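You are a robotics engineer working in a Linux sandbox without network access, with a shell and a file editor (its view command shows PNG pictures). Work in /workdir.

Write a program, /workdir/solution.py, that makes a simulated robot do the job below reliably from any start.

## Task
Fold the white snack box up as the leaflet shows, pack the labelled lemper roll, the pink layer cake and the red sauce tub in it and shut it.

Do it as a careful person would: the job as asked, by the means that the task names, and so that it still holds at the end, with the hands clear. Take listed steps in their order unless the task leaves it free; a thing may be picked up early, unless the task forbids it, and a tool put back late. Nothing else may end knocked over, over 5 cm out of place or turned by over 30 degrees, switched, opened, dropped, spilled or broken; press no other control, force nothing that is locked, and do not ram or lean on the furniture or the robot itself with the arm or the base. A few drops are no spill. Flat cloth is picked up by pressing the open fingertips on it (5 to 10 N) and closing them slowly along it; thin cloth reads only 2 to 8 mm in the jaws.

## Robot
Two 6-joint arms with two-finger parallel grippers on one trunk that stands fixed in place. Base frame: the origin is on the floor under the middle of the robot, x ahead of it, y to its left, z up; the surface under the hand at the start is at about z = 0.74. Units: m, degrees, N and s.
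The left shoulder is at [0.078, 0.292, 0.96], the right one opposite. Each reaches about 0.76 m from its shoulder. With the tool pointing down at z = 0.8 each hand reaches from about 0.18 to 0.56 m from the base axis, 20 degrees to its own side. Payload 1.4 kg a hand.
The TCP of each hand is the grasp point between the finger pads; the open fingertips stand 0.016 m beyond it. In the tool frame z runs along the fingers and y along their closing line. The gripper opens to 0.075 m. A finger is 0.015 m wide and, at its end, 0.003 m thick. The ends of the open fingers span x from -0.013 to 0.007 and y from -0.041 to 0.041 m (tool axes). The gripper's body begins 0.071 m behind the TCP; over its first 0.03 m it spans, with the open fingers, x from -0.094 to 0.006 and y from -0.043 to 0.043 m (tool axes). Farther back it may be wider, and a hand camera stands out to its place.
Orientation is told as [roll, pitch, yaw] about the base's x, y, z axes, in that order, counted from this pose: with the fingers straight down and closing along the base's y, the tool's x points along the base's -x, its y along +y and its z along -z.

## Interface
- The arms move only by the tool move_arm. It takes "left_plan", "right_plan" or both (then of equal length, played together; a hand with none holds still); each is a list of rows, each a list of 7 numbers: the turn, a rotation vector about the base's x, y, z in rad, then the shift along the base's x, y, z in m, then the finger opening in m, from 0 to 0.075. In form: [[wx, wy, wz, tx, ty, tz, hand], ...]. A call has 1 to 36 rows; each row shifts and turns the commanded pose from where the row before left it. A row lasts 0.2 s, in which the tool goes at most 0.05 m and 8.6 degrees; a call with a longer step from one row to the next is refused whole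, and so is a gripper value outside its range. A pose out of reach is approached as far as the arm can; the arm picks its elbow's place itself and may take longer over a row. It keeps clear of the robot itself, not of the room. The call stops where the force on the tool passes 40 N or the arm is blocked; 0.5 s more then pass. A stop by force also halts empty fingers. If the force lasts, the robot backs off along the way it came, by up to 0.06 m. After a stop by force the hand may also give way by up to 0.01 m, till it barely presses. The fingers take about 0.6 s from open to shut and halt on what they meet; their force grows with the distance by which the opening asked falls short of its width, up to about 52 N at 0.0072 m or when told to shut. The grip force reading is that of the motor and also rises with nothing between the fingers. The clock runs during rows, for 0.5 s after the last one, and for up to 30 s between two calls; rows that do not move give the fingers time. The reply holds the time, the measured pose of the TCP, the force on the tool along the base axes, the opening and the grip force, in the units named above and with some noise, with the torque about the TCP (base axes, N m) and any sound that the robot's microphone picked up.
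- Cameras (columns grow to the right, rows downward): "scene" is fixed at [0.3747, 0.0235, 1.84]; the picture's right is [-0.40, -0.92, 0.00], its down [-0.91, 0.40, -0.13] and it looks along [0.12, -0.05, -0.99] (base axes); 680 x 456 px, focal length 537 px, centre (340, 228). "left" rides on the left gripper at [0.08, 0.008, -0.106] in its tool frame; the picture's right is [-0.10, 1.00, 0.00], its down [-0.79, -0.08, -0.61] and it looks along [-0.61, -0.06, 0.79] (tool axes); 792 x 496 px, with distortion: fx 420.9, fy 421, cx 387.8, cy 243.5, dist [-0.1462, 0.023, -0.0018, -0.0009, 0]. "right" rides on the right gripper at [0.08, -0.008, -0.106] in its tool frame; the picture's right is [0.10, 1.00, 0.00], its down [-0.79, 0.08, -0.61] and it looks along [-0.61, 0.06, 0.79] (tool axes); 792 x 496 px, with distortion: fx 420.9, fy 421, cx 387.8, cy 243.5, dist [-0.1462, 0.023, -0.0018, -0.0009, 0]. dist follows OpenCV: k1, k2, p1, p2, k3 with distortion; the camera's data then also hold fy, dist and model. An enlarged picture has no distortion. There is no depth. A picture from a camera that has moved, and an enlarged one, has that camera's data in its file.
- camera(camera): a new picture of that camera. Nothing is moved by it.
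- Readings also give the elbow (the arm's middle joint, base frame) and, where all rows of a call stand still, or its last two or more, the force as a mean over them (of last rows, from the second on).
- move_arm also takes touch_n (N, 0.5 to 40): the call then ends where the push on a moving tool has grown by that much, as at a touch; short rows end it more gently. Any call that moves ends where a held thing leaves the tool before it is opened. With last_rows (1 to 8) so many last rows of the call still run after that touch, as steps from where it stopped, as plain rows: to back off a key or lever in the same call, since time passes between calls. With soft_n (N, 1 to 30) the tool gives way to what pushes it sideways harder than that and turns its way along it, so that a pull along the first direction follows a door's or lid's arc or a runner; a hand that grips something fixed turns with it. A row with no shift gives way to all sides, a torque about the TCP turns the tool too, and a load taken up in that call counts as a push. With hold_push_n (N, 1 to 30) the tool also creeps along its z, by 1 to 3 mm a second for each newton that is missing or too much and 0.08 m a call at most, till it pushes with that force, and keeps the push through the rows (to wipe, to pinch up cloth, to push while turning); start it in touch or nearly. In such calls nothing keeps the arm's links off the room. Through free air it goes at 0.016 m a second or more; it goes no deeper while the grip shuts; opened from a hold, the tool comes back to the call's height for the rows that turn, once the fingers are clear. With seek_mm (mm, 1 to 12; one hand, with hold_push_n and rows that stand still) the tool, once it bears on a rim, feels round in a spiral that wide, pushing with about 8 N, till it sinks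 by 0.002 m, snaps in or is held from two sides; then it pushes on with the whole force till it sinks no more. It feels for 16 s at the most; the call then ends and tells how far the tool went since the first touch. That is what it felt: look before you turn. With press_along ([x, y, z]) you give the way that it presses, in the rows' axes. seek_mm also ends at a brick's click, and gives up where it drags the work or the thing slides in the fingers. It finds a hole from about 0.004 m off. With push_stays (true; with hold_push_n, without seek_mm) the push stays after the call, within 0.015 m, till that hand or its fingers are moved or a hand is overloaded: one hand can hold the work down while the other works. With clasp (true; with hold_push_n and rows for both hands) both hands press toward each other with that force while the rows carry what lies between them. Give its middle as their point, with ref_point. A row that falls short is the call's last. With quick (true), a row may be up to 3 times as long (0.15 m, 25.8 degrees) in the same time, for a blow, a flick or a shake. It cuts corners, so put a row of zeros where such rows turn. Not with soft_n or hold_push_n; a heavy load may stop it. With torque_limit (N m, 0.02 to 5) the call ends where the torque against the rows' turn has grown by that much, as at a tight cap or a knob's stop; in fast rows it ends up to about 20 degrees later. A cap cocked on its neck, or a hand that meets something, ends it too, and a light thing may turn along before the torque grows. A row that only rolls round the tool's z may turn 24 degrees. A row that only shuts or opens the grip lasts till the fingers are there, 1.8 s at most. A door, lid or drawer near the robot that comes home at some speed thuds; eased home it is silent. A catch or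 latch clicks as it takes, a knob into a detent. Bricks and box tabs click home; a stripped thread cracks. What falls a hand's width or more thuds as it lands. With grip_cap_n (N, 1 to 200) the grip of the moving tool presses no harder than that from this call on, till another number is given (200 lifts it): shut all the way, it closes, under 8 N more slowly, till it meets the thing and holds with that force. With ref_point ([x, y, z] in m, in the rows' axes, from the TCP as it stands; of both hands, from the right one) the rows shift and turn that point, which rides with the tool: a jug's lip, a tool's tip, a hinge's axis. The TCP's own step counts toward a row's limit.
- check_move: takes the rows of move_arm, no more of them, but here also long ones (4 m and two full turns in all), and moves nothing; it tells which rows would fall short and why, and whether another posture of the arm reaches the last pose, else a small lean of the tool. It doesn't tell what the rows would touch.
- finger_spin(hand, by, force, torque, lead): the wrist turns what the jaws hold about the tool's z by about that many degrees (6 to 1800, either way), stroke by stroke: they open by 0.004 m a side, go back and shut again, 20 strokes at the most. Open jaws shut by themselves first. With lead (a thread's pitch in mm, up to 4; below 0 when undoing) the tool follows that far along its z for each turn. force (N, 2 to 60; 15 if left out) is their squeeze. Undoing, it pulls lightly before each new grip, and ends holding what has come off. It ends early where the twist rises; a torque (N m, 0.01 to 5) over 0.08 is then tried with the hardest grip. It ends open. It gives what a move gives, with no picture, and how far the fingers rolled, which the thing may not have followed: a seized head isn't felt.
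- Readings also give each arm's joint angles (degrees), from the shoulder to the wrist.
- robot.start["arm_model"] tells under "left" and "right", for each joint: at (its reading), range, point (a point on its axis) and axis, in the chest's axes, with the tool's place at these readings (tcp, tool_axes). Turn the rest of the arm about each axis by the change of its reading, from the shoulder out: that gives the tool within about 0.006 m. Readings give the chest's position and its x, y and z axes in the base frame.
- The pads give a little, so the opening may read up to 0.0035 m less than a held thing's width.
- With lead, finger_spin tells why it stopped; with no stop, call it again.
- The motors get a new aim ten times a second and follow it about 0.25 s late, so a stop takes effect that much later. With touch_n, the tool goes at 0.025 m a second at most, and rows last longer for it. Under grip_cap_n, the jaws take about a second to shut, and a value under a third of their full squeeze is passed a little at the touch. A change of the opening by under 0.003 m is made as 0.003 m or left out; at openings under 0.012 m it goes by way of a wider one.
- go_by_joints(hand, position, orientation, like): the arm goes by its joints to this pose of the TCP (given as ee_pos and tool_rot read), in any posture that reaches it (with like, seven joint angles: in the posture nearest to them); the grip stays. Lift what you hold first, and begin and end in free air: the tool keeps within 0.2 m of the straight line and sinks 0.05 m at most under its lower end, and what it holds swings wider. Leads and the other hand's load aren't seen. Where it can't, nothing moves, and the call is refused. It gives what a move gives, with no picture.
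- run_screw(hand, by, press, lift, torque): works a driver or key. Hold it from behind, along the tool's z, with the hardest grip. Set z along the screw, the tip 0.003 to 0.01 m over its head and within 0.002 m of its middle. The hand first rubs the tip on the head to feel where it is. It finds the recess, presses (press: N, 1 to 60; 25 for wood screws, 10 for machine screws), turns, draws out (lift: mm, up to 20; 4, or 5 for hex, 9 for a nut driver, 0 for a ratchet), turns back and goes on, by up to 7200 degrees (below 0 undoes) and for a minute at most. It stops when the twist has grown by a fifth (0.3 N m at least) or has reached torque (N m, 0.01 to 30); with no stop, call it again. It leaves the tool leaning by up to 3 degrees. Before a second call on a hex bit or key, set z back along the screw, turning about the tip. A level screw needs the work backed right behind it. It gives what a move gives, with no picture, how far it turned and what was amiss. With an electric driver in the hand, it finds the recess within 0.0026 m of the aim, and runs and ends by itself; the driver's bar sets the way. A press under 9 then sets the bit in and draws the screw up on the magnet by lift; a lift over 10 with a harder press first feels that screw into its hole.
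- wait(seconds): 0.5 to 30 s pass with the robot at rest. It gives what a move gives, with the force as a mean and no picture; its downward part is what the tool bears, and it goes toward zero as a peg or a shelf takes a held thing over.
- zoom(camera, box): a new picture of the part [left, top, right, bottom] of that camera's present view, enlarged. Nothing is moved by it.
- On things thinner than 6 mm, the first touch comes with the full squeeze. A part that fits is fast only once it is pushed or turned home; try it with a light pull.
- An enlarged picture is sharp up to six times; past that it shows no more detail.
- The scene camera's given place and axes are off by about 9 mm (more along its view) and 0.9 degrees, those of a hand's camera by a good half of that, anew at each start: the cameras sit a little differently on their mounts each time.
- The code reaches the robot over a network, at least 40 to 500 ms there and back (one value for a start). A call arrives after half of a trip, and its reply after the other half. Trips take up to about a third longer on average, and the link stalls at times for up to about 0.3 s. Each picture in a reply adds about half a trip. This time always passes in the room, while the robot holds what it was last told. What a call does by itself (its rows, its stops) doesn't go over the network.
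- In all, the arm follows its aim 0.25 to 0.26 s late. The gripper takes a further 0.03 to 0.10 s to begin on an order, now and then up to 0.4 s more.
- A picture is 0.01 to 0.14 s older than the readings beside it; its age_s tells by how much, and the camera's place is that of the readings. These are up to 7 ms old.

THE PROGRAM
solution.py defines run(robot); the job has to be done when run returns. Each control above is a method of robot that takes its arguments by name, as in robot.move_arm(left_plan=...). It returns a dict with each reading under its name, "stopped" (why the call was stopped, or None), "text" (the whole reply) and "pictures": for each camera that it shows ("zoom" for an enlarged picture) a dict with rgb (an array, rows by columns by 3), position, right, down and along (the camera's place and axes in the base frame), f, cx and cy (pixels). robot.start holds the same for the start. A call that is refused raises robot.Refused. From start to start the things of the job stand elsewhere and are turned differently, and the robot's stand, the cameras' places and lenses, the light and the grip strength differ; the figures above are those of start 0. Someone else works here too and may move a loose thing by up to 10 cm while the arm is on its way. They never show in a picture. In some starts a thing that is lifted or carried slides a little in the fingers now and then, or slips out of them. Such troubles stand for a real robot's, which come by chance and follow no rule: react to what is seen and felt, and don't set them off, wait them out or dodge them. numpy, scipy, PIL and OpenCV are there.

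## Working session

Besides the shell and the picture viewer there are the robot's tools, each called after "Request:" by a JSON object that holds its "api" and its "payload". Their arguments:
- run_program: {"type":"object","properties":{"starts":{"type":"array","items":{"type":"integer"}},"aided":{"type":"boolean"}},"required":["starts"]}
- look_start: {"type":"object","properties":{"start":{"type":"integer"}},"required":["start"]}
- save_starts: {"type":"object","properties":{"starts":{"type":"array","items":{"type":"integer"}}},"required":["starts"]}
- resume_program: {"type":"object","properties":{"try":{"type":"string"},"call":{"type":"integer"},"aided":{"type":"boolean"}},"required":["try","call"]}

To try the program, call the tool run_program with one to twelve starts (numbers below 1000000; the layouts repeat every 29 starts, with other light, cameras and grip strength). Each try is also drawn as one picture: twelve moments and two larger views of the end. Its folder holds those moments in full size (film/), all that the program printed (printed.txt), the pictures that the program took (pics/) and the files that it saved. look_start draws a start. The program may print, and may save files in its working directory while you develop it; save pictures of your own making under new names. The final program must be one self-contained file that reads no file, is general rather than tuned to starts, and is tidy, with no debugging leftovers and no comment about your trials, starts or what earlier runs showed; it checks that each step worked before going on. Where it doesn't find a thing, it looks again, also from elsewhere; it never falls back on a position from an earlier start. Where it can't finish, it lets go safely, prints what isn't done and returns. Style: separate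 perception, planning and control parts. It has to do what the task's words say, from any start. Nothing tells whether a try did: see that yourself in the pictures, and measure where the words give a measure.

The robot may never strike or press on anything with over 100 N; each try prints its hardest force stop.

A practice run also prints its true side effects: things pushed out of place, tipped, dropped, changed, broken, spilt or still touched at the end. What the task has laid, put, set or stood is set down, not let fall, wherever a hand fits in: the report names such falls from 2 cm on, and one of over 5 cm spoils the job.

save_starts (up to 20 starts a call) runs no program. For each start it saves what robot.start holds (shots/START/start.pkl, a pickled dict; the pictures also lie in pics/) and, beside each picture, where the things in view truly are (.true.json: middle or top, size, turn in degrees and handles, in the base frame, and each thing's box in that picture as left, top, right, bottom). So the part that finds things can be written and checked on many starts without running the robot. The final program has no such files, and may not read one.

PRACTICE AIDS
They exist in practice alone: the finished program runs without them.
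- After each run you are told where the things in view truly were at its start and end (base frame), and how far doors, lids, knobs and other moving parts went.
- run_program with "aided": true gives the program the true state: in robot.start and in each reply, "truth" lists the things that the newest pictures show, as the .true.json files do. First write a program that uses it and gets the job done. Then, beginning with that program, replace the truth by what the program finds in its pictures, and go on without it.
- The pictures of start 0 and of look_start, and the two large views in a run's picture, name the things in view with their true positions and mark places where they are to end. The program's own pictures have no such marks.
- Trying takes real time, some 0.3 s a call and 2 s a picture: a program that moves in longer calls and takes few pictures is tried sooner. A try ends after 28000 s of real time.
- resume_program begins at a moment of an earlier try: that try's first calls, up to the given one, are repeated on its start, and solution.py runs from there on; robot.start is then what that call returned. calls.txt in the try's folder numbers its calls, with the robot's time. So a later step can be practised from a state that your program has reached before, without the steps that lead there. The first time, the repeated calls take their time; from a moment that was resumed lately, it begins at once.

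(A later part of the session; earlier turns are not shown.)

```bash
cd /workdir; cat src/d_plan.py | sed -n 330,700p
```

```text
        bent, axes = carton.bent({('outer', side): outer, ('rim', side): rim, inner: 0}), leaning(carton, side, inward, forward)
        leading = pad(opening, -side * np.sign(axes[:, 1] @ carton.axes[:, 0]))
        aim = touch(bent, inner, side * (170 + reach), 5, axes, push, opening, leading)
        aims.append(aim.but(force=aim.force - drag * side * bent.frames()[inner][0][:, 0]))
    return aims


def plan_tuck(carton, side):
    """One finger takes the inner wall down while the other keeps the outer wall upright."""
    inward = -side * carton.axes[:, 0]
    stations = ((84, 5, 55, 31, 0.072, 4, 1.2), (75, 12, 45, 35, 0.056, 4, 1.2), (75, 22, 34, 40, 0.052, 2.5, 1.2),
                (75, 36, 25, 44, 0.05, 1.5, 1.2), (86, 38, 25, 44, 0.028, 0.5, 1.2), (93, 38, 25, 44, 0.016, 0, 0.8))
    return [Aim(carton.at(side * x, y, z), leaning(carton, side, 0, lean), opening, force=push * inward - press * Z)
            for x, y, z, lean, opening, press, push in stations]


def side_hold(carton, side, opening, press):
    """The fingers are astride a side wall and the plate between them bears on its top."""
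    return Aim(carton.at(side * 95, -29, 68), leaning(carton, side, 0, 44), opening, PLATE, -press * Z)


def box_hold(carton, side):
    """How the hand of one side keeps the box down: by the front wall, clear of the ear, or by the finished side wall."""
    if carton.bends['front ear', side] < 45:
        return pinch(carton, 'front', side * 65, -72, side * 30, side).but(force=-8 * Z)
    if carton.bends['inner', side] < 45:
        return pinch(carton, 'front', side * 52, -94, side * 37, side).but(force=-8 * Z)
    if not carton.near(WORK_PLACE, 0.03, 9):
        return pinch(carton, 'front', side * 30, -98, side * 25, side).but(force=-8 * Z)
    return Aim(carton.at(side * 95, -12, 51), leaning(carton, side, 0, 56), 0.0, force=-10 * Z)


def carried(aim, start, end, panel):
    """The aim that goes along with a panel from one state of the carton to another."""
    (R0, t0), (R1, t1) = start.frames()[panel], end.frames()[panel]
    return aim.but(point=R1 @ R0.T @ (aim.point - t0) + t1, axes=R1 @ R0.T @ aim.axes)


def plan_squaring(carton, side):
    """The holding hand slides the box to its place and sets the front wall upright."""
    end = Carton(WORK_PLACE.centre, WORK_PLACE.yaw, {**carton.bends, 'front': 90})
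    hold = box_hold(carton, side)
    aims = [carried(hold, carton, carton.towards(end, share), 'front') for share in (0.33, 0.66, 1)]
    return [aim.but(force=-0.5 * Z) for aim in aims] + aims[-1:]


def plan_bracing(hold, aims):
    """The holding hand's aims: it takes most of the other hand's level force."""
    forces = [-0.8 * level(aim.force) for aim in aims]
    return [hold.but(force=hold.force + f, moment=hold.moment + np.cross(level(aim.point - hold.point), f))
            for aim, f in zip(aims, forces)]


def plan_flap(carton, side):
    """The pinched flap is turned by a couple that leaves the lid's own crease unloaded; then the upper finger goes on."""
    def grip(angle):
        return pinch(carton.bent({'flap': angle}), 'flap', side * 45, 288, side * 48, side)

    crease, couple = carton.on('lid', side * 45, 246), 0.28
    force = -couple / 0.1195 * carton.normal('lid')
    aims = [aim.but(force=force, moment=couple * carton.axes[:, 0] + np.cross(crease - aim.point, force))
            for aim in map(grip, (22, 40, 58, 76))]
    for t, pitch, opening, back, down in ((76, 76, 0.0, 1.3, 5.2), (80, 74, 0.012, 1.4, 5.4), (92, 70, 0.03, 1.9, 5.4),
                                          (108, 66, 0.03, 2.6, 5.2)):
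        axes = grip(pitch).axes
        aims.append(Aim(carton.bent({'flap': t, 'lid': 6}).on('flap', side * 45, 288, 0), axes, opening,
                        pad(opening, np.sign(axes[2, 1])), carton.axes @ vec(0, back, -down)))
    return aims


def plan_wing(carton, side, peak):
    """The front finger takes the wing round, low down, where that hardly bends the lid, and with the force `peak` where
    the crease resists most; then wing and lid are squeezed together. Gives the push, the squeeze and the way out."""
    wing, axes = ('wing', side), leaning(carton, side, 52, 0, -90)
    stations = ((0, 2.5, 0.064), (15, 5, 0.064), (28, peak, 0.064), (32, peak, 0.064), (45, peak - 0.5, 0.064),
                (60, peak - 1.2, 0.064), (90, 5, 0.064), (115, 4.8, 0.06), (138, 4.8, 0.04))
    aims = [touch(carton.bent({wing: t}), wing, side * 129, 175, axes, push, opening, front_pad(carton, axes, opening))
            for t, push, opening in stations]
    shut = Aim(carton.on('lid', side * 52, 173, 3), axes, 0.0)
    leave = [aims[-1].relaxed(), aims[-2].relaxed(), aims[-3].withdrawn(0.01), aims[-3].withdrawn(0.06)]
    return [aims[0].relaxed().shifted(0.018 * carton.axes[:, 1])] + aims, [shut] * 10, leave


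FORK = 0.037


def plan_fork_entry(carton, side, lead):
    """The front fingertip takes the flap down, square to it, and follows the lid as that gives and comes back;
    the other comes to lie behind the lid. A forward force of `lead` makes up for the joints' friction."""
    axes, aims, rest = leaning(carton, side, 55, 0, 90), [], carton.bends['flap']
    for share, opening, ahead in ((0, 0.068, 0.5), (0.25, 0.068, 1), (0.5, 0.066, 1), (0.75, 0.06, 0.5), (1, 0.052, 0)):
        angle, push = rest + share * (114 - rest), 0.3 + 5.5 * share
        bent = carton.bent({'flap': angle, 'lid': carton.bends['lid'] + push * (46 + 119.5 * cosd(angle)) / 22 + 3 * share})
        corner = front_pad(carton, axes, opening) + 6.5 * MM * X
        aims.append(Aim(bent.on('flap', side * 25, 291, 0), axes, opening, corner,
                        push * bent.normal('flap') - ahead * lead * carton.axes[:, 1]))
    return [aims[0].relaxed().shifted(-0.02 * carton.normal('flap'))] + aims


def lid_fork(carton, side, angle):
    """The fingertips are astride the flap's crease, and press so steeply that the table's friction holds the box."""
    bent = carton.bent({'lid': angle, 'flap': np.interp(angle, (20, 62), (127, 117))})
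    axes = leaning(carton, side, np.interp(angle, (5, 60), (52, 32)), np.interp(angle, (5, 60), (0, 22)), 90)
    across = -np.sign(axes[:, 1] @ carton.axes[:, 1]) * axes[:, 1] * FORK / 2
    faces = np.array([bent.normal('lid'), bent.normal('flap'), carton.axes[:, 0]])
    touched = [bent.on('lid', 0, 246, 0) + across, bent.on('flap', 0, 246, 0) - across, carton.at(side * 25, 0)]
    middle = np.linalg.solve(faces, (faces * touched).sum(1))
    push = carton.axes @ pointing(-Y, np.interp(angle, (0, 12, 65), (0, 10, 4)))
    lever = np.cross(middle - bent.on('lid', 0, 126.5), push) @ carton.axes[:, 0]
    force = np.interp(angle - carton.bends['lid'], (0, 12), (4.0, 0.28 / max(lever, 0.05)))
    return Aim(middle, axes, FORK, vec(5, 0, 16) * MM, force * push)


def plan_shutting(carton, side, start):
    """The front finger lets the flap go and passes over the front wall; the rear one presses the lid home."""
    aims = []
    for t, forward, opening, press in ((start + 3, 6, 0.05, 3.0), (max(start + 6, 82), 2, 0.064, 3.5), (91, 2, 0.064, 8)):
        axes = leaning(carton, side, 32, forward, 90)
        rear = (front_pad(carton, axes, opening) + 6.5 * MM * X) * vec(1, -1, 1)
        aims.append(Aim(carton.bent({'lid': t}).on('lid', side * 25, 210, 0), axes, opening, rear, -press * Z))
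    return aims


def side_lookout(carton, side):
    """From here the hand's camera sees the lid from its end, against the table."""
    return Aim(carton.at(side * 170, 0, 130), leaning(carton, side, 15, 0, 90), OPEN)


# ----------------------------------------------------------------------------
# Planning: sliding the flat blank
# ----------------------------------------------------------------------------
FOLLOWS = 0.75  # the share of the fingertips' way that the blank goes along with
SLIDE_SPOTS = [(sx * x, y) for sx in (1, -1) for x, y in ((20, -95), (60, -102), (60, -35), (60, 35), (60, 95), (62, 152), (62, 218), (10, 230),
                                                          (45, 275), (130, -35), (130, 35), (205, -30), (205, 30), (114, 195))]


def blank_insets():
    """How far each point of the flat blank lies inside its outline; the base's middle is at (320, 320)."""
    mask = np.zeros((640, 640), np.uint8)
    for panel in PANELS.values():
        cv2.fillConvexPoly(mask, (panel.hull[:, ::-1] + 320).round().astype(np.int32), 1)
    return cv2.distanceTransform(cv2.morphologyEx(mask, cv2.MORPH_CLOSE, round_kernel(2)), cv2.DIST_L2, 5)


BLANK_INSETS = blank_insets()


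def stays_on_blank(point, start, led):
    """Whether a fingertip is still on the blank, which lags behind the place that it is led to."""
    places = [start.towards(led, share).local(point)[:2] for share in (FOLLOWS - 0.15, 1)]
    return all(BLANK_INSETS[tuple(np.clip(place + 320, 0, 639).astype(int))] > 10 for place in places)


def plan_slide_way(carton, goal, tabletop):
    """The places through which the blank goes to its goal, clear of what stands behind it."""
    count = int(max(abs(wrap(goal.yaw - carton.yaw)) / 8, np.linalg.norm(goal.centre - carton.centre) / 0.03)) + 1
    way = [carton.towards(goal, k / count) for k in range(1, count + 1)]
    return [carton] + [Carton(c.centre - tabletop.overrun(c) * X, c.yaw) for c in way]


def pressing_aims(hand, way, spot):
    """Shut fingertips press on a spot of the blank and pull it along against the table's friction."""
    points, aims = [carton.at(*spot, 3) for carton in way], []
    for before, point in zip(points[:1] + points, points):
        out = outward(hand, point)
        lean = np.interp((point - SHOULDER[hand]) @ out, (0.25, 0.42, 0.62), (-12, 0, 35))
        pull = (point - before) / max(np.linalg.norm(point - before), 0.005)
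        aims.append(Aim(point, tool_frame(pointing(out, lean), x=-out), 0.0, force=2.3 * pull - 6 * Z))
    return aims


def slide_stroke(hand, way, spot, tabletop):
    """The pressing aims, for as far along the way as the hand can keep to the spot."""
    aims = pressing_aims(hand, way, spot)
    good = [tabletop.inset(a.point) > 0.02 and stays_on_blank(a.point, way[0], led) and feasible(hand, [a, a.withdrawn(0.03)])
            for a, led in zip(aims, way)]
    return aims[:(good + [False]).index(False)]


def plan_slide(way, tabletop):
    """Both hands' aims for the longest stroke along the way; they must be far apart to turn the blank."""
    options = {hand: [slide_stroke(hand, way, spot, tabletop) for spot in SLIDE_SPOTS] for hand in HANDS}
    pairs = []
    for left in options['left']:
        for right in options['right']:
            spans = [a.point - b.point for a, b in zip(left, right)]
            count = ([np.linalg.norm(span) > 0.2 and span[1] > 0.14 for span in spans] + [False]).index(False)
            if count > 1:
                pairs.append((count, min(min(span[1] for span in spans[:count]), 0.3), left[:count], right[:count]))
    for _, _, left, right in sorted(pairs, key=lambda pair: pair[:2], reverse=True):
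        if all(gap(robot_pieces('left', a.joints('left'), 0), piece_points(robot_pieces('right', b.joints('right'), 0))) > 0.04
               for a, b in zip(left, right)):
            return {'left': left, 'right': right}
    return None


def plan_drag(way, tabletop):
    """One hand's aims for drawing the blank along a way without a turn, from as near to its middle as may be."""
    for spot in sorted(SLIDE_SPOTS, key=lambda spot: np.hypot(spot[0], spot[1] - 60)):
        hand, aims = max(((hand, slide_stroke(hand, way, spot, tabletop)) for hand in HANDS), key=lambda pair: len(pair[1]))
        if len(aims) > min(2, len(way) - 1):
            return {hand: aims[:6]}
    raise Setback('no hand can get at the blank')


def swept_points(carton, bench, tabletop):
    """Where the box and the hands will come near the table while it is brought to the bench and folded."""
    walls = {'front': 90, 'back': 60}
    legs = ((bench.flat.lying_on('back').bent({'back': 45}), bench.tipped.bent({'back': 60})),
            (bench.tipped.bent({'back': 60}), bench.tipped.bent({'back': 138})),
            (bench.level.bent(walls), bench.turned.bent(walls)), (bench.turned.bent(walls), WORK_PLACE.bent(walls)))
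    states = plan_slide_way(carton, bench.flat, tabletop) + [a.towards(b, t) for a, b in legs for t in np.linspace(0, 1, 7)]
    points = [carton_points(state) for state in states]
    for side, hand in HAND_AT.items():
        under = plan_side_wall(WORK_PLACE.bent(walls), side)[0]
        for aim in plan_back_ear(WORK_PLACE.bent(walls), side)[:3] + [under, under.shifted(-0.035 * side * Y)]:
            points.append(piece_points(robot_pieces(hand, aim.joints(hand), aim.opening)[:8]))
    points = np.vstack(points)
    return points[points[:, 2] < TABLE + 0.042]


# ----------------------------------------------------------------------------
# Planning: moving the snacks
# ----------------------------------------------------------------------------
GRASP = vec(-2, 0, 8) * MM
HOVER = 0.065
# Ways into the box that leave room for the hand: x, y, the hand's heading from the box's y, its lean and its tilt.
SLOTS = {'lemper roll': ((-24, 24, 2, 38, 0), (-24, 22, 1, 34, 0)),
         'layer cake': ((-24, -20, 0, 21, 0), (-24, -19, 0, 25, 0)),
         'sauce tub': ((49, 6, -19, 31, -3), (48, 4, 100, 7, -13))}


class Grip:
    """How a hand has a snack: its heading from the snack's length, its lean that way, its tilt across it,
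    and how far it stays short of the snack's middle."""

    def __init__(self, hand, heading, lean, tilt=0.0, short=0.0):
        self.hand, self.heading, self.lean, self.tilt, self.short = hand, heading, lean, tilt, short

    def by_ends(self, snack):
        return not snack.round and abs(sind(self.heading)) > 0.75

    def width(self, snack):
        return snack.size[int(self.by_ends(snack))]

    def aim(self, snack, spare):
        """The aim on a snack, with the fingers `spare` wider than it."""
        ahead = turn(Z, snack.yaw + self.heading) @ Y
        axes = turn(ahead, self.tilt) @ tool_frame(pointing(ahead, self.lean), x=-ahead)
        height = 0.0165 + 0.03 * abs(sind(self.tilt))
        return Aim(snack.foot + height * Z - self.short * ahead, axes, float(np.clip(self.width(snack) + spare, 0, OPEN)), GRASP)

    def shut(self, snack):
        """Soft food gives most along its length; taken by its ends, it is squeezed by a set amount at the most."""
        return self.aim(snack, -0.005 if self.by_ends(snack) else -OPEN)

    def held(self, snack, aim):
        """The snack as it lies in a hand that is at an aim."""
        moved = snack.at(snack.foot, bearing(-aim.axes[:, 0]) - 90 - self.heading)
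        return moved.at(moved.foot + aim.point - self.shut(moved).point, moved.yaw)

    def approach(self, snack):
        aim = self.aim(snack, 0.036)
        return [aim.withdrawn(d) for d in (HOVER, HOVER / 2, 0)]

    def carry(self, stations):
        """Aims through places of the snack; the wrist turns the way that its range allows."""
        def roll(snack):
            return wrap(snack.yaw + self.heading + 90 - bearing(snack.foot - SHOULDER[self.hand]))

        aims = []
        for a, b in zip(stations, stations[1:]):
            count = 1 + int(max(np.linalg.norm(b.foot - a.foot) / 0.045, abs(roll(b) - roll(a)) / 25))
            for share in np.linspace(0, 1, count + 1)[1:]:
                foot = a.foot + share * (b.foot - a.foot)
                yaw = roll(a) + share * (roll(b) - roll(a)) + bearing(foot - SHOULDER[self.hand]) - 90 - self.heading
                aims.append((a.at(foot, yaw), self.shut(a.at(foot, yaw))))
        return aims

    def can_carry(self, stations, obstacles):
        carried = self.carry(stations)
        return (feasible(self.hand, [aim for _, aim in carried], obstacles, 0.001) and
                all(gap([snack.placed(snack.body)], obstacles, 0.004) >= 0.004 for snack, _ in carried[:-1]))


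def lifted(snack, height):
    return snack.at(vec(*snack.foot[:2], TABLE + height), snack.yaw)


def hands_for(snack):
    return sorted(HANDS, key=lambda hand: np.linalg.norm(snack.foot - SHOULDER[hand]))


def packing_grips(snack, obstacles):
    """The grips on a snack that will also fit into the box, each with its slot."""
    for hand in hands_for(snack):
        for slot in SLOTS[snack.name]:
            handy = bearing(outward(hand, snack.foot)) - 90 - snack.yaw
            for heading in ([handy + d for d in (0, 30, -30, 60, -60, 90, -90)] if snack.round else (90, 270)):
                grip = Grip(hand, heading, *slot[3:])
                if feasible(hand, grip.approach(snack), obstacles):
                    yield grip, slot[:3]


def plan_packing(snack, carton, obstacles, skip=0):
    """A grip and the snack's stations: low to the box, up, over its wall and down into the snack's slot."""
    for grip, (x, y, heading) in islice(packing_grips(snack, obstacles), skip, None):
        yaw = carton.yaw + heading - grip.heading
        over, within, slot = (snack.at(carton.at(x, y - back, z), yaw) for back, z in ((20, 0), (8, 40), (0, 3)))
        asides = (snack.at(carton.at(-165 * SIDE[grip.hand], -25), yaw), snack)
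        for high, aside, low in product((0.1, 0.082), asides, (0.015, 0.048)):
            stations = [snack, lifted(snack, low), lifted(aside, low), lifted(aside, high), lifted(over, high), within, slot]
            if grip.can_carry(stations, obstacles):
                return grip, stations
    return None


def any_grips(snack, obstacles):
    """All grips that reach a snack: those by its ends and the squarest first."""
    headings = ([(h, 0) for h in range(0, 360, 30)] if snack.round else
                [(h + d, abs(d) / 8) for h in (90, 270) for d in (0, 12, -12)]
                + [(h + d, abs(d) / 15 + 6) for h in (0, 180) for d in (0, 15, -15, 30, -30)])
    postures = [(lean, tilt, 0) for lean in (-30, -15, 0, 15, 28, 38, 46) for tilt in (0, 12, -12)] + [(49, 0, s) for s in (0, 0.5, 0.85)]
    grips = [(cost + abs(tilt) / 15 + abs(lean - 15) / 25 + 5 * share + rank,
              Grip(hand, heading, lean, tilt, share * snack.size[int(abs(sind(heading)) < 0.75)] / 2))
             for rank, hand in enumerate(hands_for(snack)) for heading, cost in headings for lean, tilt, share in postures]
    return (grip for _, grip in sorted(grips, key=lambda pair: pair[0]) if feasible(grip.hand, grip.approach(snack), obstacles))


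def crowding(feet, swept, others):
    """How far places fall short of leaving room for the work and for fingers between the snacks."""
    short = np.maximum(0.05 - cKDTree(swept[:, :2]).query(feet[..., :2])[0], 0)
    return short + sum(np.maximum(0.095 - np.linalg.norm(feet - other.foot, axis=-1), 0) for other in others)


def lowest_way(grip, snack, parked, obstacles):
    """Stations from one place to another: just off the bare table, but well above anything that lies on it."""
    for height, clearance in ((0.012, 0.02), (0.03, 0.02), (0.045, 0.004)):
        stations = [snack, lifted(snack, height), lifted(parked, height), parked]
        passage = np.vstack([station.placed(station.body) for station in stations[1:3]])
        if gap([passage], obstacles) >= clearance and grip.can_carry(stations, obstacles):
            return stations
    return None


def plan_parking(snack, others, swept, tabletop, obstacles, skip=0):
    """A grip and the stations that bring a snack to a free place, turned so that it can be packed from there."""
    feet = MAP_POINTS[::4, ::4].reshape(-1, 3)
    known = tabletop.bare[tabletop.cells(feet)] | (np.linalg.norm(feet - snack.foot, axis=1) < 0.06)
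    feet = feet[known & (tabletop.inset(feet) > 0.04) & (cKDTree(obstacles).query(feet)[0] > 0.045)]
    grips = list(islice(any_grips(snack, obstacles), 12 + 2 * skip))
    for grip in grips[2 * skip:] + grips[:2 * skip]:
        out = np.linalg.norm(level(feet - SHOULDER[grip.hand]), axis=1)
        cost = (20 * crowding(feet, swept, others) + 0.3 * np.linalg.norm(feet - snack.foot, axis=1) + 2 * np.maximum(abs(out - 0.42) - 0.12, 0)
                + 3 * np.maximum(0.07 - tabletop.inset(feet), 0) + 99 * (out > 0.61))
        for foot in feet[np.argsort(cost)[:40]]:
            for twist in (0, 30, -30, 60, -60):
                yaw = bearing(foot - SHOULDER[grip.hand]) + twist * SIDE[grip.hand] - 90
                for parked in (snack.at(foot, yaw + flip) for flip in ([-grip.heading] if snack.round else (90, 270))):
                    if feasible(grip.hand, grip.approach(parked), obstacles) and next(packing_grips(parked, obstacles), None):
                        stations = lowest_way(grip, snack, parked, obstacles)
                        if stations:
                            return grip, stations
    return None
```

```bash
cd /workdir; cat src/c_vision.py
```

```text
# ----------------------------------------------------------------------------
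# Perception
# ----------------------------------------------------------------------------
class View:
    """A picture and the camera that took it."""

    def __init__(self, picture, camera, joints, openings):
        self.camera, self.joints, self.openings = camera, dict(joints), dict(openings)
        self.rgb = np.asarray(picture['rgb'])
        self.place = np.array(picture['position'], float)
        u, _, vt = np.linalg.svd(np.column_stack([picture['right'], picture['down'], picture['along']]))
        self.axes = u @ vt
        self.given = (self.place, self.axes)
        self.focal = vec(picture['f'], picture.get('fy', picture['f']))
        self.centre = vec(picture['cx'], picture['cy']) - 0.5
        self.lens = np.array(picture.get('dist', np.zeros(5)), float)
        self.size = vec(*self.rgb.shape[1::-1])
        self.shade = cv2.GaussianBlur(self.rgb[..., 1:].mean(2).astype(np.float32), (0, 0), 0.6)

    def project(self, points):
        """Pixels and depths of points; the depth is zero for points far outside the view."""
        c = (np.asarray(points) - self.place) @ self.axes
        x, y = np.moveaxis(c[..., :2] / np.maximum(c[..., 2:], 1e-3), -1, 0)
        r2 = x * x + y * y
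        k1, k2, p1, p2, _ = self.lens
        scale = 1 + k1 * np.minimum(r2, 2.5) + k2 * np.minimum(r2, 2.5) ** 2
        bent = np.stack([x * scale + 2 * p1 * x * y + p2 * (r2 + 2 * x * x),
                         y * scale + p1 * (r2 + 2 * y * y) + 2 * p2 * x * y], -1)
        bent = np.where((r2 < 2.5)[..., None], bent, np.stack([x, y], -1) * scale[..., None])
        return bent * self.focal + self.centre, np.where(r2 < 2.5, c[..., 2], 0.0)

    def rays(self, pixels):
        matrix = np.array([[self.focal[0], 0, self.centre[0]], [0, self.focal[1], self.centre[1]], [0, 0, 1]])
        flat = cv2.undistortPointsIter(np.asarray(pixels, float).reshape(-1, 1, 2), matrix, self.lens, None, None,
                                       (cv2.TERM_CRITERIA_COUNT, 20, 0))[:, 0]
        return np.column_stack([flat, np.ones(len(flat))]) @ self.axes.T

    def on_level(self, pixels, z):
        d = self.rays(pixels)
        return self.place + d * ((z - self.place[2]) / np.minimum(d[:, 2:], -1e-6))

    def inside(self, pixels, border=3):
        return ((pixels >= border) & (pixels < self.size - 1 - border)).all(-1)

    def cover(self, pieces, grow=0):
        """Mask of the pixels that convex pieces hide."""
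        mask = np.zeros(self.rgb.shape[:2], np.uint8)
        for corners in pieces:
            pairs = (corners[:, None] + (corners - corners[:, None]) * np.linspace(0, 0.5, 4)[:, None, None, None])
            points = pairs.reshape(-1, 3)
            points = points[(points - self.place) @ self.axes[:, 2] > 0.02]
            if len(points) > 2:
                pixels = np.clip(self.project(points)[0], -4000, 4000).round().astype(np.int32)
                cv2.fillConvexPoly(mask, cv2.convexHull(pixels), 1)
        if grow:
            mask = cv2.dilate(mask, cv2.getStructuringElement(cv2.MORPH_ELLIPSE, (2 * grow + 1, 2 * grow + 1)))
        return mask > 0


def edge_samples(spacing=4.0):
    """Points along all cut edges and both sides of all creases: panel, panel across the crease, place, direction."""
    lines = [(name, name, a, b) for name in NAMES for cut in PANELS[name].cuts for a, b in zip(cut, cut[1:])]
    for name in CREASES:
        panel = PANELS[name]
        away, ends = panel.away[:2], panel.hull[abs((panel.hull - panel.crease[:2]) @ panel.away[:2]) < 0.5]
        a, b = sorted(ends, key=lambda end: end @ panel.axis[:2])
        lines += [(name, panel.parent, a - away, b - away), (panel.parent, name, b + away, a + away)]
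    rows = []
    for name, beyond, a, b in lines:
        n = int(round(np.linalg.norm(b - a) / spacing))
        rows += [(NAMES.index(name), NAMES.index(beyond), *(a + (b - a) * (k + 0.5) / n), HALF_CARD, *unit(b - a), 0) for k in range(n)]
    rows = np.array(rows)
    return rows[:, 0].astype(int), rows[:, 1].astype(int), rows[:, 2:5], rows[:, 5:8]


EDGE_PANEL, EDGE_BEYOND, EDGE_POINT, EDGE_ALONG = edge_samples()
EDGE_CUT = EDGE_BEYOND == EDGE_PANEL


def behind_card(frames, origin, points, sign):
    """Whether a panel lies between the points and the origin (sign -1) or beyond the points (sign 1)."""
    hit = np.zeros(len(points), bool)
    for name in NAMES:
        R, t = frames[name]
        o, p = (origin - t) @ R / MM, (points - t) @ R / MM
        face = HALF_CARD + np.copysign(HALF_CARD, o[2] - HALF_CARD)
        drop = o[2] - p[:, 2]
        share = (o[2] - face) / np.where(abs(drop) < 1e-9, 1e-9, drop)
        cross = o[:2] + (p[:, :2] - o[:2]) * share[:, None]
        hull = PANELS[name].hull
        side = np.roll(hull, -1, 0) - hull
        inward = np.column_stack([-side[:, 1], side[:, 0]]) / np.linalg.norm(side, axis=1)[:, None]
        within = (cross @ inward.T - (hull * inward).sum(1) > -0.3).all(1)
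        hit |= within & (share > 0) & (sign * (share - 1) * np.linalg.norm(p - o, axis=1) > 1.0)
    return hit


def carton_edges(view, carton, hidden):
    """The edge samples that the view should show: points, pixels, outward normals, numbers, whether dark lies outside,
    weights. A crease counts where it is part of the carton's outline."""
    frames = carton.frames()
    axes = np.array([frames[n][0] for n in NAMES])
    R, t = axes[EDGE_PANEL], np.array([frames[n][1] for n in NAMES])[EDGE_PANEL]
    middle = np.einsum('nij,nj->ni', R, EDGE_POINT) * MM + t
    along, normal = np.einsum('nij,nj->ni', R, EDGE_ALONG), R[:, :, 2]
    outward = np.cross(along, normal)
    sight = view.place - middle
    sight /= np.linalg.norm(sight, axis=1)[:, None]
    facing = (sight * normal).sum(1)
    points = middle + normal * np.sign(facing)[:, None] * HALF_CARD * MM
    pixels, depth = view.project(points)
    step = view.project(points + along * MM)[0] - pixels
    across = np.column_stack([step[:, 1], -step[:, 0]]) / (np.linalg.norm(step, axis=1)[:, None] + 1e-9)
    across *= np.sign(((view.project(points + outward * MM)[0] - pixels) * across).sum(1))[:, None]
    outline = (facing < -0.15) & ((sight * axes[EDGE_BEYOND, :, 2]).sum(1) > 0)
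    keep = (depth > 0.02) & view.inside(pixels) & np.where(EDGE_CUT, abs(facing) > 0.08, outline)
    keep[keep] &= ~hidden[tuple(pixels[keep].round().astype(int).T[::-1])]
    keep[keep] &= ~behind_card(frames, view.place, points[keep], -1)
    dark = keep.copy()
    dark[keep] = ~behind_card(frames, view.place, (points + outward * np.where(EDGE_CUT, MM, 3 * MM)[:, None])[keep], 1)
    keep &= EDGE_CUT | dark
    weight = np.minimum(np.linalg.norm(step, axis=1)[keep] * 4 / 6, 1)
    return points[keep], pixels[keep], across[keep], np.flatnonzero(keep), dark[keep], weight


def edge_candidates(shade, pixels, across, reach):
    """Steps in brightness along each normal: their offsets and their signed heights (bright inside is positive)."""
    offsets = np.arange(-reach - 2, reach + 3, dtype=np.float32)
    line = pixels[:, None] + across[:, None] * offsets[:, None]
    side = np.column_stack([across[:, 1], -across[:, 0]])[:, None]
    profile = sum(cv2.remap(shade, (line + side * k).astype(np.float32), None, cv2.INTER_LINEAR,
                            borderMode=cv2.BORDER_REPLICATE) for k in (-1.2, 0, 1.2)) / 3
    slope = profile[:, :-2] - profile[:, 2:]
    bright = np.maximum(profile[:, :-2], profile[:, 2:])[:, 1:-1] + 8
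    sign = np.sign(slope[:, 1:-1])
    before, here, after = slope[:, :-2] * sign, slope[:, 1:-1] * sign, slope[:, 2:] * sign
    peak = (here > before) & (here >= after)
    shift = 0.5 * (after - before) / np.maximum(2 * here - before - after, 1e-6)
    return offsets[2:-2] + np.where(peak, shift, 0), np.where(peak, slope[:, 1:-1] / bright, 0)


FINGER_OUTLINE = np.array([(10.5, 21.9, -60.1), (7.3, 6.2, -13.7), (6.1, 2.15, 14.0), (4.2, 0, 15.9), (-8.2, 0, 14.3),
                           (-37.9, 0, -27.6)])
LINK_MASSES = (1.47, 0.98, 0.47, 0.4, 0.6)


def finger_edges(opening):
    """Points on the outline of both fingers and the outline's direction there, in the tool frame."""
    counts = (24, 12, 2, 6, 20)
    points = np.vstack([a + np.outer(np.linspace(0.08, 0.92, n), b - a)
                        for a, b, n in zip(FINGER_OUTLINE, FINGER_OUTLINE[1:], counts)]) * MM + Y * opening / 2
    along = np.repeat([unit(d) for d in np.diff(FINGER_OUTLINE, axis=0)], counts, 0)
    flip = vec(1, -1, 1)
    return np.vstack([points, points * flip]), np.vstack([along, -along * flip])


def gravity_torques(hand, q):
    _, R, joints, axes = arm_links(hand, q)
    centres = [*((joints[1:4] + joints[2:5]) / 2), joints[4], joints[4] + 0.07 * R[:, 2]]
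    moments = [np.cross(c - joints, -9.81 * m * Z) * (np.arange(6) < k)[:, None]
               for k, c, m in zip(range(2, 7), centres, LINK_MASSES)]
    return (sum(moments) * axes).sum(1)


def pixel_pull(view, points, pixels, across):
    """How far each pixel moves along its normal for each metre that its point moves along x, y, z."""
    return np.stack([((view.project(points + e * 1e-4)[0] - pixels) * across).sum(1) / 1e-4 for e in (X, Y, Z)], 1)


def settle_on_edges(J, offset, strength, weight, sigmas, information, deviation):
    """Step of the parameters that lays predicted edges on found ones, matching ever more narrowly."""
    step = np.zeros(J.shape[1])
    for sigma in np.repeat(sigmas, 2):
        like = strength * np.exp(-0.5 * ((offset - (J @ step)[:, None]) / sigma) ** 2)
        total = like.sum(1)
        target = (like * offset).sum(1) / (total + 1e-9)
        found = total / (total + 0.15)
        w = weight * found / (2 * sigma) ** 2
        H = J.T @ (J * w[:, None]) + information
        step = np.linalg.solve(H, J.T @ (w * target) - information @ deviation)
    return step, H, found


WIDE_SEARCH = ((70, (35, 25, 18, 12)), (25, (10, 7, 5)), (10, (3, 2)), (4, (1.3, 1, 1)))


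class Estimate:
    """What is known of the cameras' mounts, the joints' offsets and the carton, with its covariance."""
    MOUNT = {'left': slice(0, 6), 'right': slice(6, 12), 'scene': slice(12, 18)}
    OFFSETS = {'left': slice(18, 24), 'right': slice(24, 30)}
    PLACE, BENDS, SIZE = slice(30, 33), slice(33, 33 + len(CREASES)), 33 + len(CREASES)

    def __init__(self):
        self.x, self.flat = np.zeros(self.SIZE), 'base'
        hand = [0.004, 0.004, 0.006] + [0.007] * 3
        offsets = list(np.radians([0.8, 1.0, 1.3, 2.2, 1.3, 1.8]))
        self.cov = np.diag(np.square(2 * hand + [0.007, 0.007, 0.012] + [0.012] * 3 + 2 * offsets + [1e-4] * (self.SIZE - 30)))

    def carton(self, x=None):
        x = self.x if x is None else x
        place = x[self.PLACE]
        return Carton(place[:2], np.degrees(place[2]), zip(CREASES, np.degrees(x[self.BENDS])), self.flat)

    def reset(self, i, value, spread):
        self.x[i] = value
        self.cov[i, :] = self.cov[:, i] = 0
        self.cov[i, i] = spread ** 2

    def expect_place(self, centre, yaw, shift, twist):
        for i, value, spread in zip(range(30, 33), (*centre[:2], np.radians(yaw)), (shift, shift, np.radians(twist))):
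            self.reset(i, value, spread)

    def doubt_place(self, shift, twist):
        self.cov[self.PLACE, self.PLACE] += np.diag(np.square([shift, shift, np.radians(twist)]))

    def expect_bend(self, crease, degrees, spread):
        self.reset(33 + CREASES.index(crease), np.radians(degrees), np.radians(spread))

    def doubt_bends(self, creases, spread):
        for crease in creases:
            i = 33 + CREASES.index(crease)
            self.cov[i, i] += np.radians(spread) ** 2

    def mount_spread(self, hand):
        return np.sqrt(np.diag(self.cov)[self.MOUNT[hand]][:3].mean())

    def joint_error(self, hand, q, x=None):
        return (self.x if x is None else x)[self.OFFSETS[hand]] + JOINT_GIVE * gravity_torques(hand, q)

    def aim_view(self, view, x=None):
        """Puts the view where its camera truly is; gives the derivative of that pose (shift, turn) by the state."""
        x = self.x if x is None else x
        mount = x[self.MOUNT[view.camera]]
        G = np.zeros((6, self.SIZE))
        if view.camera == 'scene':
            view.place, view.axes = view.given[0] + mount[:3], exp_rot(mount[3:]) @ view.given[1]
            G[:, self.MOUNT['scene']] = np.eye(6)
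            return G
        hand, q = view.camera, view.joints[view.camera]
        p0, R0 = forward(hand, q)
        p, R, joints, axes = arm_links(hand, q + self.joint_error(hand, q, x))
        view.place = p + R @ ((view.given[0] - p0) @ R0 + mount[:3])
        view.axes = R @ exp_rot(mount[3:]) @ R0.T @ view.given[1]
        G[:, self.MOUNT[hand]] = np.kron(np.eye(2), R)
        G[:, self.OFFSETS[hand]] = np.vstack([np.cross(axes, view.place - joints).T, axes.T])
        return G

    def robot_cover(self, view):
        """The pixels that the arms may hide."""
        self.aim_view(view)
        mask = np.zeros(view.rgb.shape[:2], bool)
        for hand in HANDS:
            q = view.joints[hand] + self.joint_error(hand, view.joints[hand])
            p, R = forward(hand, q)
            pieces = robot_pieces(hand, q, view.openings[hand])
            if hand == view.camera:
                mask |= view.cover(pieces[:5] + [slider_piece(view.openings[hand], hand) @ R.T + p], 7)
            else:
                mask |= view.cover(pieces, 5)
        return mask

    def learn_mount(self, view):
        """Finds a hand camera's place on its gripper from the outline of the fingers; tells how well that fits."""
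        hand, part = view.camera, self.MOUNT[view.camera]
        shade = cv2.GaussianBlur(view.rgb[..., 0].astype(np.float32), (0, 0), 0.6)
        information, x, q = np.linalg.inv(self.cov), self.x.copy(), view.joints[hand]
        local, along = finger_edges(view.openings[hand])
        for reach, sigmas in WIDE_SEARCH:
            G = self.aim_view(view, x)
            p, R = forward(hand, q + self.joint_error(hand, q, x))
            points = local @ R.T + p
            pixels = view.project(points)[0]
            run = view.project(points + along @ R.T * MM)[0] - pixels
            across = np.column_stack([-run[:, 1], run[:, 0]]) / np.linalg.norm(run, axis=1)[:, None]
            offset, height = edge_candidates(shade, pixels, across, reach)
            pull = pixel_pull(view, points, pixels, across)
            J = np.zeros((len(points), self.SIZE))
            J[:, part] = -np.hstack([pull, np.cross(points - view.place, pull)]) @ G[:, part]
            step, H, found = settle_on_edges(J, offset, np.clip((-height - 0.08) / 0.2, 0, 1), 2.0, sigmas,
                                             information, x - self.x)
            x += step
        if found.mean() > 0.55:
            self.x, self.cov = x, np.linalg.inv(H)
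        return found.mean()

    def fit_carton(self, view, hidden, start, search):
        """Fits the state to the carton's edges in a view, beginning at the state `start`."""
        wobble = vec(*[0.001] * 3, *[0.003] * 3) * (0.2 if view.camera == 'scene' else 1.0)
        information = np.zeros((self.SIZE + 6,) * 2)
        information[:-6, :-6], information[-6:, -6:] = np.linalg.inv(self.cov), np.diag(wobble ** -2)
        x, mean = np.r_[start, np.zeros(6)], np.r_[self.x, np.zeros(6)]
        for reach, sigmas in search:
            G = np.hstack([self.aim_view(view, x), np.eye(6)])
            view.place, view.axes = view.place + x[-6:-3], exp_rot(x[-3:]) @ view.axes
            carton = self.carton(x)
            points, pixels, across, sample, dark, weight = carton_edges(view, carton, hidden)
            if len(points) < 12:
                return None
            offset, height = edge_candidates(view.shade, pixels, across, reach)
            pull = pixel_pull(view, points, pixels, across)
            frames = carton.frames()
            hinges = np.array([frames[c][0] @ PANELS[c].crease * MM + frames[c][1] for c in CREASES])
            axes = np.array([frames[c][0] @ PANELS[c].axis for c in CREASES])
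            J = -np.hstack([pull, np.cross(points - view.place, pull)]) @ G
            J[:, self.PLACE] = np.column_stack([pull[:, :2], np.cross(points - carton.centre, pull)[:, 2]])
            moved = MOVED_BY[EDGE_PANEL[sample]] - MOVED_BY[NAMES.index(self.flat)]
            J[:, self.BENDS] = (np.cross(axes, points[:, None] - hinges) * pull[:, None]).sum(2) * moved
            step, H, found = settle_on_edges(J, offset, edge_strength(height, dark), weight, sigmas, information, x - mean)
            x += step
        return Fit(x[:-6], np.linalg.inv(H)[:-6, :-6], pixels, found, weight)

    def scan_bend(self, view, hidden, crease, angles):
        """For each angle of a crease, how strongly the view shows the edges that would follow from it."""
        self.aim_view(view)
        column, evidence = CREASES.index(crease), []
        moved = MOVED_BY[:, column] != MOVED_BY[NAMES.index(self.flat), column]
        for angle in angles:
            points, pixels, across, sample, dark, weight = carton_edges(view, self.carton().bent({crease: angle}), hidden)
            own = moved[EDGE_PANEL[sample]] & EDGE_CUT[sample]
            if own.sum() < 4:
                evidence.append(0.0)
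                continue
            slack = np.clip(0.0025 * view.focal[0] / np.linalg.norm(points[own] - view.place, axis=1), 1.5, 8)[:, None]
            offset, height = edge_candidates(view.shade, pixels[own], across[own], 16)
            like = (edge_strength(height, dark[own]) * np.exp(-0.5 * (offset / slack) ** 2)).max(1)
            evidence.append(weight[own] @ (like - 0.3))
        return np.array(evidence)

    def scan_outline(self, view, tints, hidden, crease, angles):
        """For each angle of a crease, how much more card than table the view shows within the carton's outline."""
        gain = (1.0 * tints['pale'] - tints['wood']) * ~hidden
        return np.array([gain[view.cover(self.carton().bent({crease: angle}).pieces())].sum() for angle in angles])

    def accept(self, fit):
        self.x, self.cov = fit.x, (fit.cov + fit.cov.T) / 2


def edge_strength(height, dark):
    return np.where(dark[:, None], np.clip((height - 0.08) / 0.25, 0, 1), np.clip((abs(height) - 0.025) / 0.08, 0, 1))


class Fit:
    """A state of the estimate with its covariance, and the share of the expected edges that it finds in a view."""

    def __init__(self, x, cov, pixels, found, weight):
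        self.x, self.cov, self.pixels, self.found, self.weight = x, cov, pixels, found, weight
        self.score = found @ weight / weight.sum()


MAP_CORNER, MAP_CELL = vec(-0.1, -0.9), 0.004
MAP_POINTS = np.moveaxis(np.mgrid[:275, :425, :1], 0, -1)[:, :, 0] * MAP_CELL + vec(*MAP_CORNER, TABLE)


def table_map(view, image):
    """The image as it lies on the table's level; rows run along x, columns along y."""
    pixels, depth = view.project(MAP_POINTS)
    return cv2.remap(image.astype(np.float32), pixels.astype(np.float32), None, cv2.INTER_LINEAR) * (depth > 0)


def round_kernel(radius):
    return cv2.getStructuringElement(cv2.MORPH_ELLIPSE, (2 * int(radius) + 1,) * 2)


def find_carton(view, hidden, guess, twists):
    """The carton, shifted and turned so that its outline best matches the pale area of a view, and how well it does."""
    rgb = cv2.GaussianBlur(view.rgb.astype(np.float32), (0, 0), 0.7)
    white = np.percentile(rgb.min(2), 92)
    pale = table_map(view, np.clip((rgb.min(2) / white - 0.58) / 0.1, -1, 1) * ~hidden).astype(np.float32)
    half, best = 82, (-np.inf, guess)
    for twist in twists:
        carton = Carton(guess.centre, guess.yaw + twist, guess.bends, guess.flat)
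        shape = np.zeros((2 * half + 1,) * 2, np.uint8)
        for corners in carton.pieces():
            cells = (view.on_level(view.project(corners)[0], TABLE) - guess.centre)[:, 1::-1] / MAP_CELL + half
            cv2.fillConvexPoly(shape, cv2.convexHull((cells * 16).round().astype(np.int32)), 1, shift=4)
        rim = cv2.dilate(shape, np.ones((7, 7), np.uint8)) - shape
        band = shape - cv2.erode(shape, np.ones((7, 7), np.uint8))
        template = (band / band.sum() + shape / shape.sum() - 2 * (rim / rim.sum())).astype(np.float32) / 4
        score = cv2.matchTemplate(pale, template, cv2.TM_CCORR)
        i, j = np.unravel_index(score.argmax(), score.shape)
        if score[i, j] > best[0]:
            best = (score[i, j], Carton(MAP_POINTS[i + half, j + half], carton.yaw, guess.bends, guess.flat))
    return best[::-1]


TINTS = {'pale': [(0.0, 0.0)], 'wood': [(0.29, -0.22)], 'pink': [(0.72, 0.25), (0.32, 0.15)], 'red': [(0.68, -0.17)],
         'green': [(-0.05, -0.4)], 'lilac': [(0.11, 0.11)]}


def card_colour(view, hidden, carton):
    pixels, depth = view.project(carton_points(carton))
    columns, rows = pixels[view.inside(pixels) & (depth > 0)].round().astype(int).T
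    return np.median(view.rgb[rows, columns][~hidden[rows, columns]], 0) + 4


def tint_masks(view, white):
    """Sorts the pixels by their red and blue against their green, with the card's colour as white."""
    rgb = (cv2.GaussianBlur(view.rgb.astype(np.float32), (0, 0), 0.8) + 4) / white
    ratios = np.log(rgb[..., ::2] / rgb[..., 1:2])
    nearest = np.argmin([np.min([((ratios - tint) ** 2).sum(2) for tint in shades], 0) for shades in TINTS.values()], 0)
    return {name: nearest == i for i, name in enumerate(TINTS)}


class Tabletop:
    """The table as far as it has been seen: its extent, its bare places and the large things on it."""

    def __init__(self):
        self.bare = self.covered = self.extent = np.zeros(MAP_POINTS.shape[:2], bool)
        self.fixtures = np.zeros((0, 3))

    def add(self, view, tints, hidden):
        near = np.linalg.norm(MAP_POINTS - view.place, axis=2) < (9 if view.camera == 'scene' else 0.55)
        wood = cv2.morphologyEx(tints['wood'].astype(np.uint8), cv2.MORPH_OPEN, round_kernel(2)) > 0
        self.bare = self.bare | (table_map(view, wood & ~hidden) > 0.5) & near
        self.covered = self.covered | (table_map(view, ~wood & ~hidden) > 0.5) & near

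    def conclude(self, carton):
        blank = np.zeros(self.bare.shape, np.uint8)
        blank[self.cells(carton_points(carton))] = 1
        blank = cv2.dilate(blank, round_kernel(5))
        solid = cv2.morphologyEx(self.bare.astype(np.uint8), cv2.MORPH_OPEN, round_kernel(4)) > 0
        labels = cv2.connectedComponents((cv2.dilate(solid.astype(np.uint8), round_kernel(8)) | blank))[1]
        table = (labels == labels[self.cells(carton.centre)]) & solid
        extent = cv2.fillConvexPoly(0 * blank, cv2.convexHull(cv2.findNonZero(table.astype(np.uint8))), 1)
        large = cv2.morphologyEx((self.covered & ~self.bare & (blank == 0)).astype(np.uint8), cv2.MORPH_OPEN, round_kernel(9))
        large &= cv2.erode(extent, round_kernel(4)) & (MAP_POINTS[..., 0] > 0.27)
        self.extent = cv2.distanceTransform(extent, cv2.DIST_L2, 5) * MAP_CELL
        self.fixtures = MAP_POINTS[::2, ::2][large[::2, ::2] > 0]

    @staticmethod
    def cells(points):
        cells = ((points[..., :2] - MAP_CORNER) / MAP_CELL).round().astype(int)
        return tuple(np.moveaxis(np.clip(cells, 0, np.array(MAP_POINTS.shape[:2]) - 1), -1, 0))

    def inset(self, points):
        """How far points lie inside the table's edge."""
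        return self.extent[self.cells(points)]

    def overrun(self, carton, clearance=0.012):
        """How far the carton would have to come nearer to keep clear of what stands behind it."""
        points = carton_points(carton)[::3]
        behind = self.fixtures[self.fixtures[:, 0] > 0.55]
        beside = abs(points[:, None, 1] - behind[:, 1]) < clearance
        return np.max((points[:, None, 0] + clearance - behind[:, 0])[beside], initial=0.0)

    def obstacles(self):
        """Points of the large things, taken to rise steeply from their feet."""
        return np.vstack([self.fixtures[::3] + vec(0.6, 0, 1) * h for h in (0, 0.03, 0.06, 0.1, 0.15, 0.2)])


def fit_snack(view, gains, snack):
    """Shifts and turns a snack till its face and its body cover the most gain; gives it and its mean gain.
    It may leave the table a little along the line of sight, for the camera's height is not known exactly."""
    def outlines_at(pose):
        return [view.project(snack.at(pose[:3], pose[3]).placed(part))[0] for part in (snack.body, snack.face)]

    def gain(pose):
        outlines = outlines_at(pose)
        corner = np.maximum(outlines[0].min(0).astype(int), 0)
        window = np.s_[corner[1]:max(int(outlines[0][:, 1].max()) + 2, 0), corner[0]:max(int(outlines[0][:, 0].max()) + 2, 0)]
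        parts = np.zeros(gains[0][window].shape, np.uint8)
        if not parts.size:
            return -1.0
        for i, outline in enumerate(outlines):
            cv2.fillConvexPoly(parts, cv2.convexHull(((outline - corner) * 16).round().astype(np.int32)), i + 1, shift=4)
        return sum(g[window][parts == i + 1].sum() for i, g in enumerate(gains)) / area - ((pose[2] - TABLE) / 0.018) ** 2

    steps = [vec(1, 0, 0, 0), vec(0, 1, 0, 0), vec(*unit(snack.foot - view.place), 0)] + [vec(0, 0, 0, 1500)] * (not snack.round)
    moves = [sign * step for step in steps for sign in (1, -1)]
    starts = [vec(*snack.foot, yaw) for yaw in ([0] if snack.round else range(0, 180, 45))]
    area = np.mean([cv2.contourArea(cv2.convexHull(outlines_at(pose)[0].astype(np.float32))) for pose in starts]) + 1
    results = []
    for pose in starts:
        best = gain(pose)
        for step in (0.012, 0.006, 0.003, 0.0015, 0.0007):
            for _ in range(8):
                score, trial = max(((gain(pose + move * step), pose + move * step) for move in moves), key=lambda pair: pair[0])
                if score <= best:
                    break
                best, pose = score, trial
        results.append((best, *pose))
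    score, x, y, _, yaw = max(results)
    return snack.at((x, y, TABLE), yaw), score


def snack_seeds(view, own, snack, tabletop):
    """The places of the largest patches of a snack's colour that are not too large for it."""
    count, labels, _, centres = cv2.connectedComponentsWithStats(cv2.dilate(own.astype(np.uint8), round_kernel(4)))
    seeds = []
    for i in range(1, count):
        foot = view.on_level(centres[i], TABLE + snack.size[2] / 2)[0] - Z * snack.size[2] / 2
        area = (own & (labels == i)).sum() * (np.linalg.norm(foot - view.place) / view.focal[0]) ** 2
        if tabletop.inset(foot) > 0 and 0.04 < area / snack.size[:2].prod() < 2.5:
            seeds.append((area, *foot))
    return [foot for _, *foot in sorted(seeds)[-4:]]


def find_snack(view, tints, hidden, card, snack, tabletop, in_place):
    """The snack where a view shows it, and how well it fits; `card` masks the carton, whose white is no label.
    Looked for only `in_place` and from above, it may have its colour washed out by a highlight."""
    own, pale = tints[snack.colour] & ~hidden, tints['pale'] & ~card | tints['lilac']
    if snack.face_colour == 'pale':
        faint = own | tints['red'] | tints['pale'] & card
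        gains = [1.0 * own + 0.1 * pale - tints['wood'], 1.0 * pale + 0.5 * faint - 0.5 * tints['wood']]
    else:
        layers = own | tints['green'] | tints['red']
        shine = in_place * np.interp(unit(view.place - snack.foot)[2], (0.6, 0.9), (0.35, 1.2))
        gains = [1.1 * layers - 0.1 - 0.25 * tints['wood'], 1.5 * own + shine * pale - 0.5]
        own = layers | pale & (shine > 0.5) if in_place else own
    gains, best = [g * ~hidden for g in gains], (None, 0.0)
    for foot in [snack.foot] if in_place else snack_seeds(view, own, snack, tabletop):
        found, score = fit_snack(view, gains, snack.at(foot, 0))
        inside = view.cover([found.placed(found.body)])
        if own[inside].sum() > inside.sum() * (0.06 if snack.colour == 'green' else 0.22) and score > best[1]:
            best = (found, score)
    return best
```

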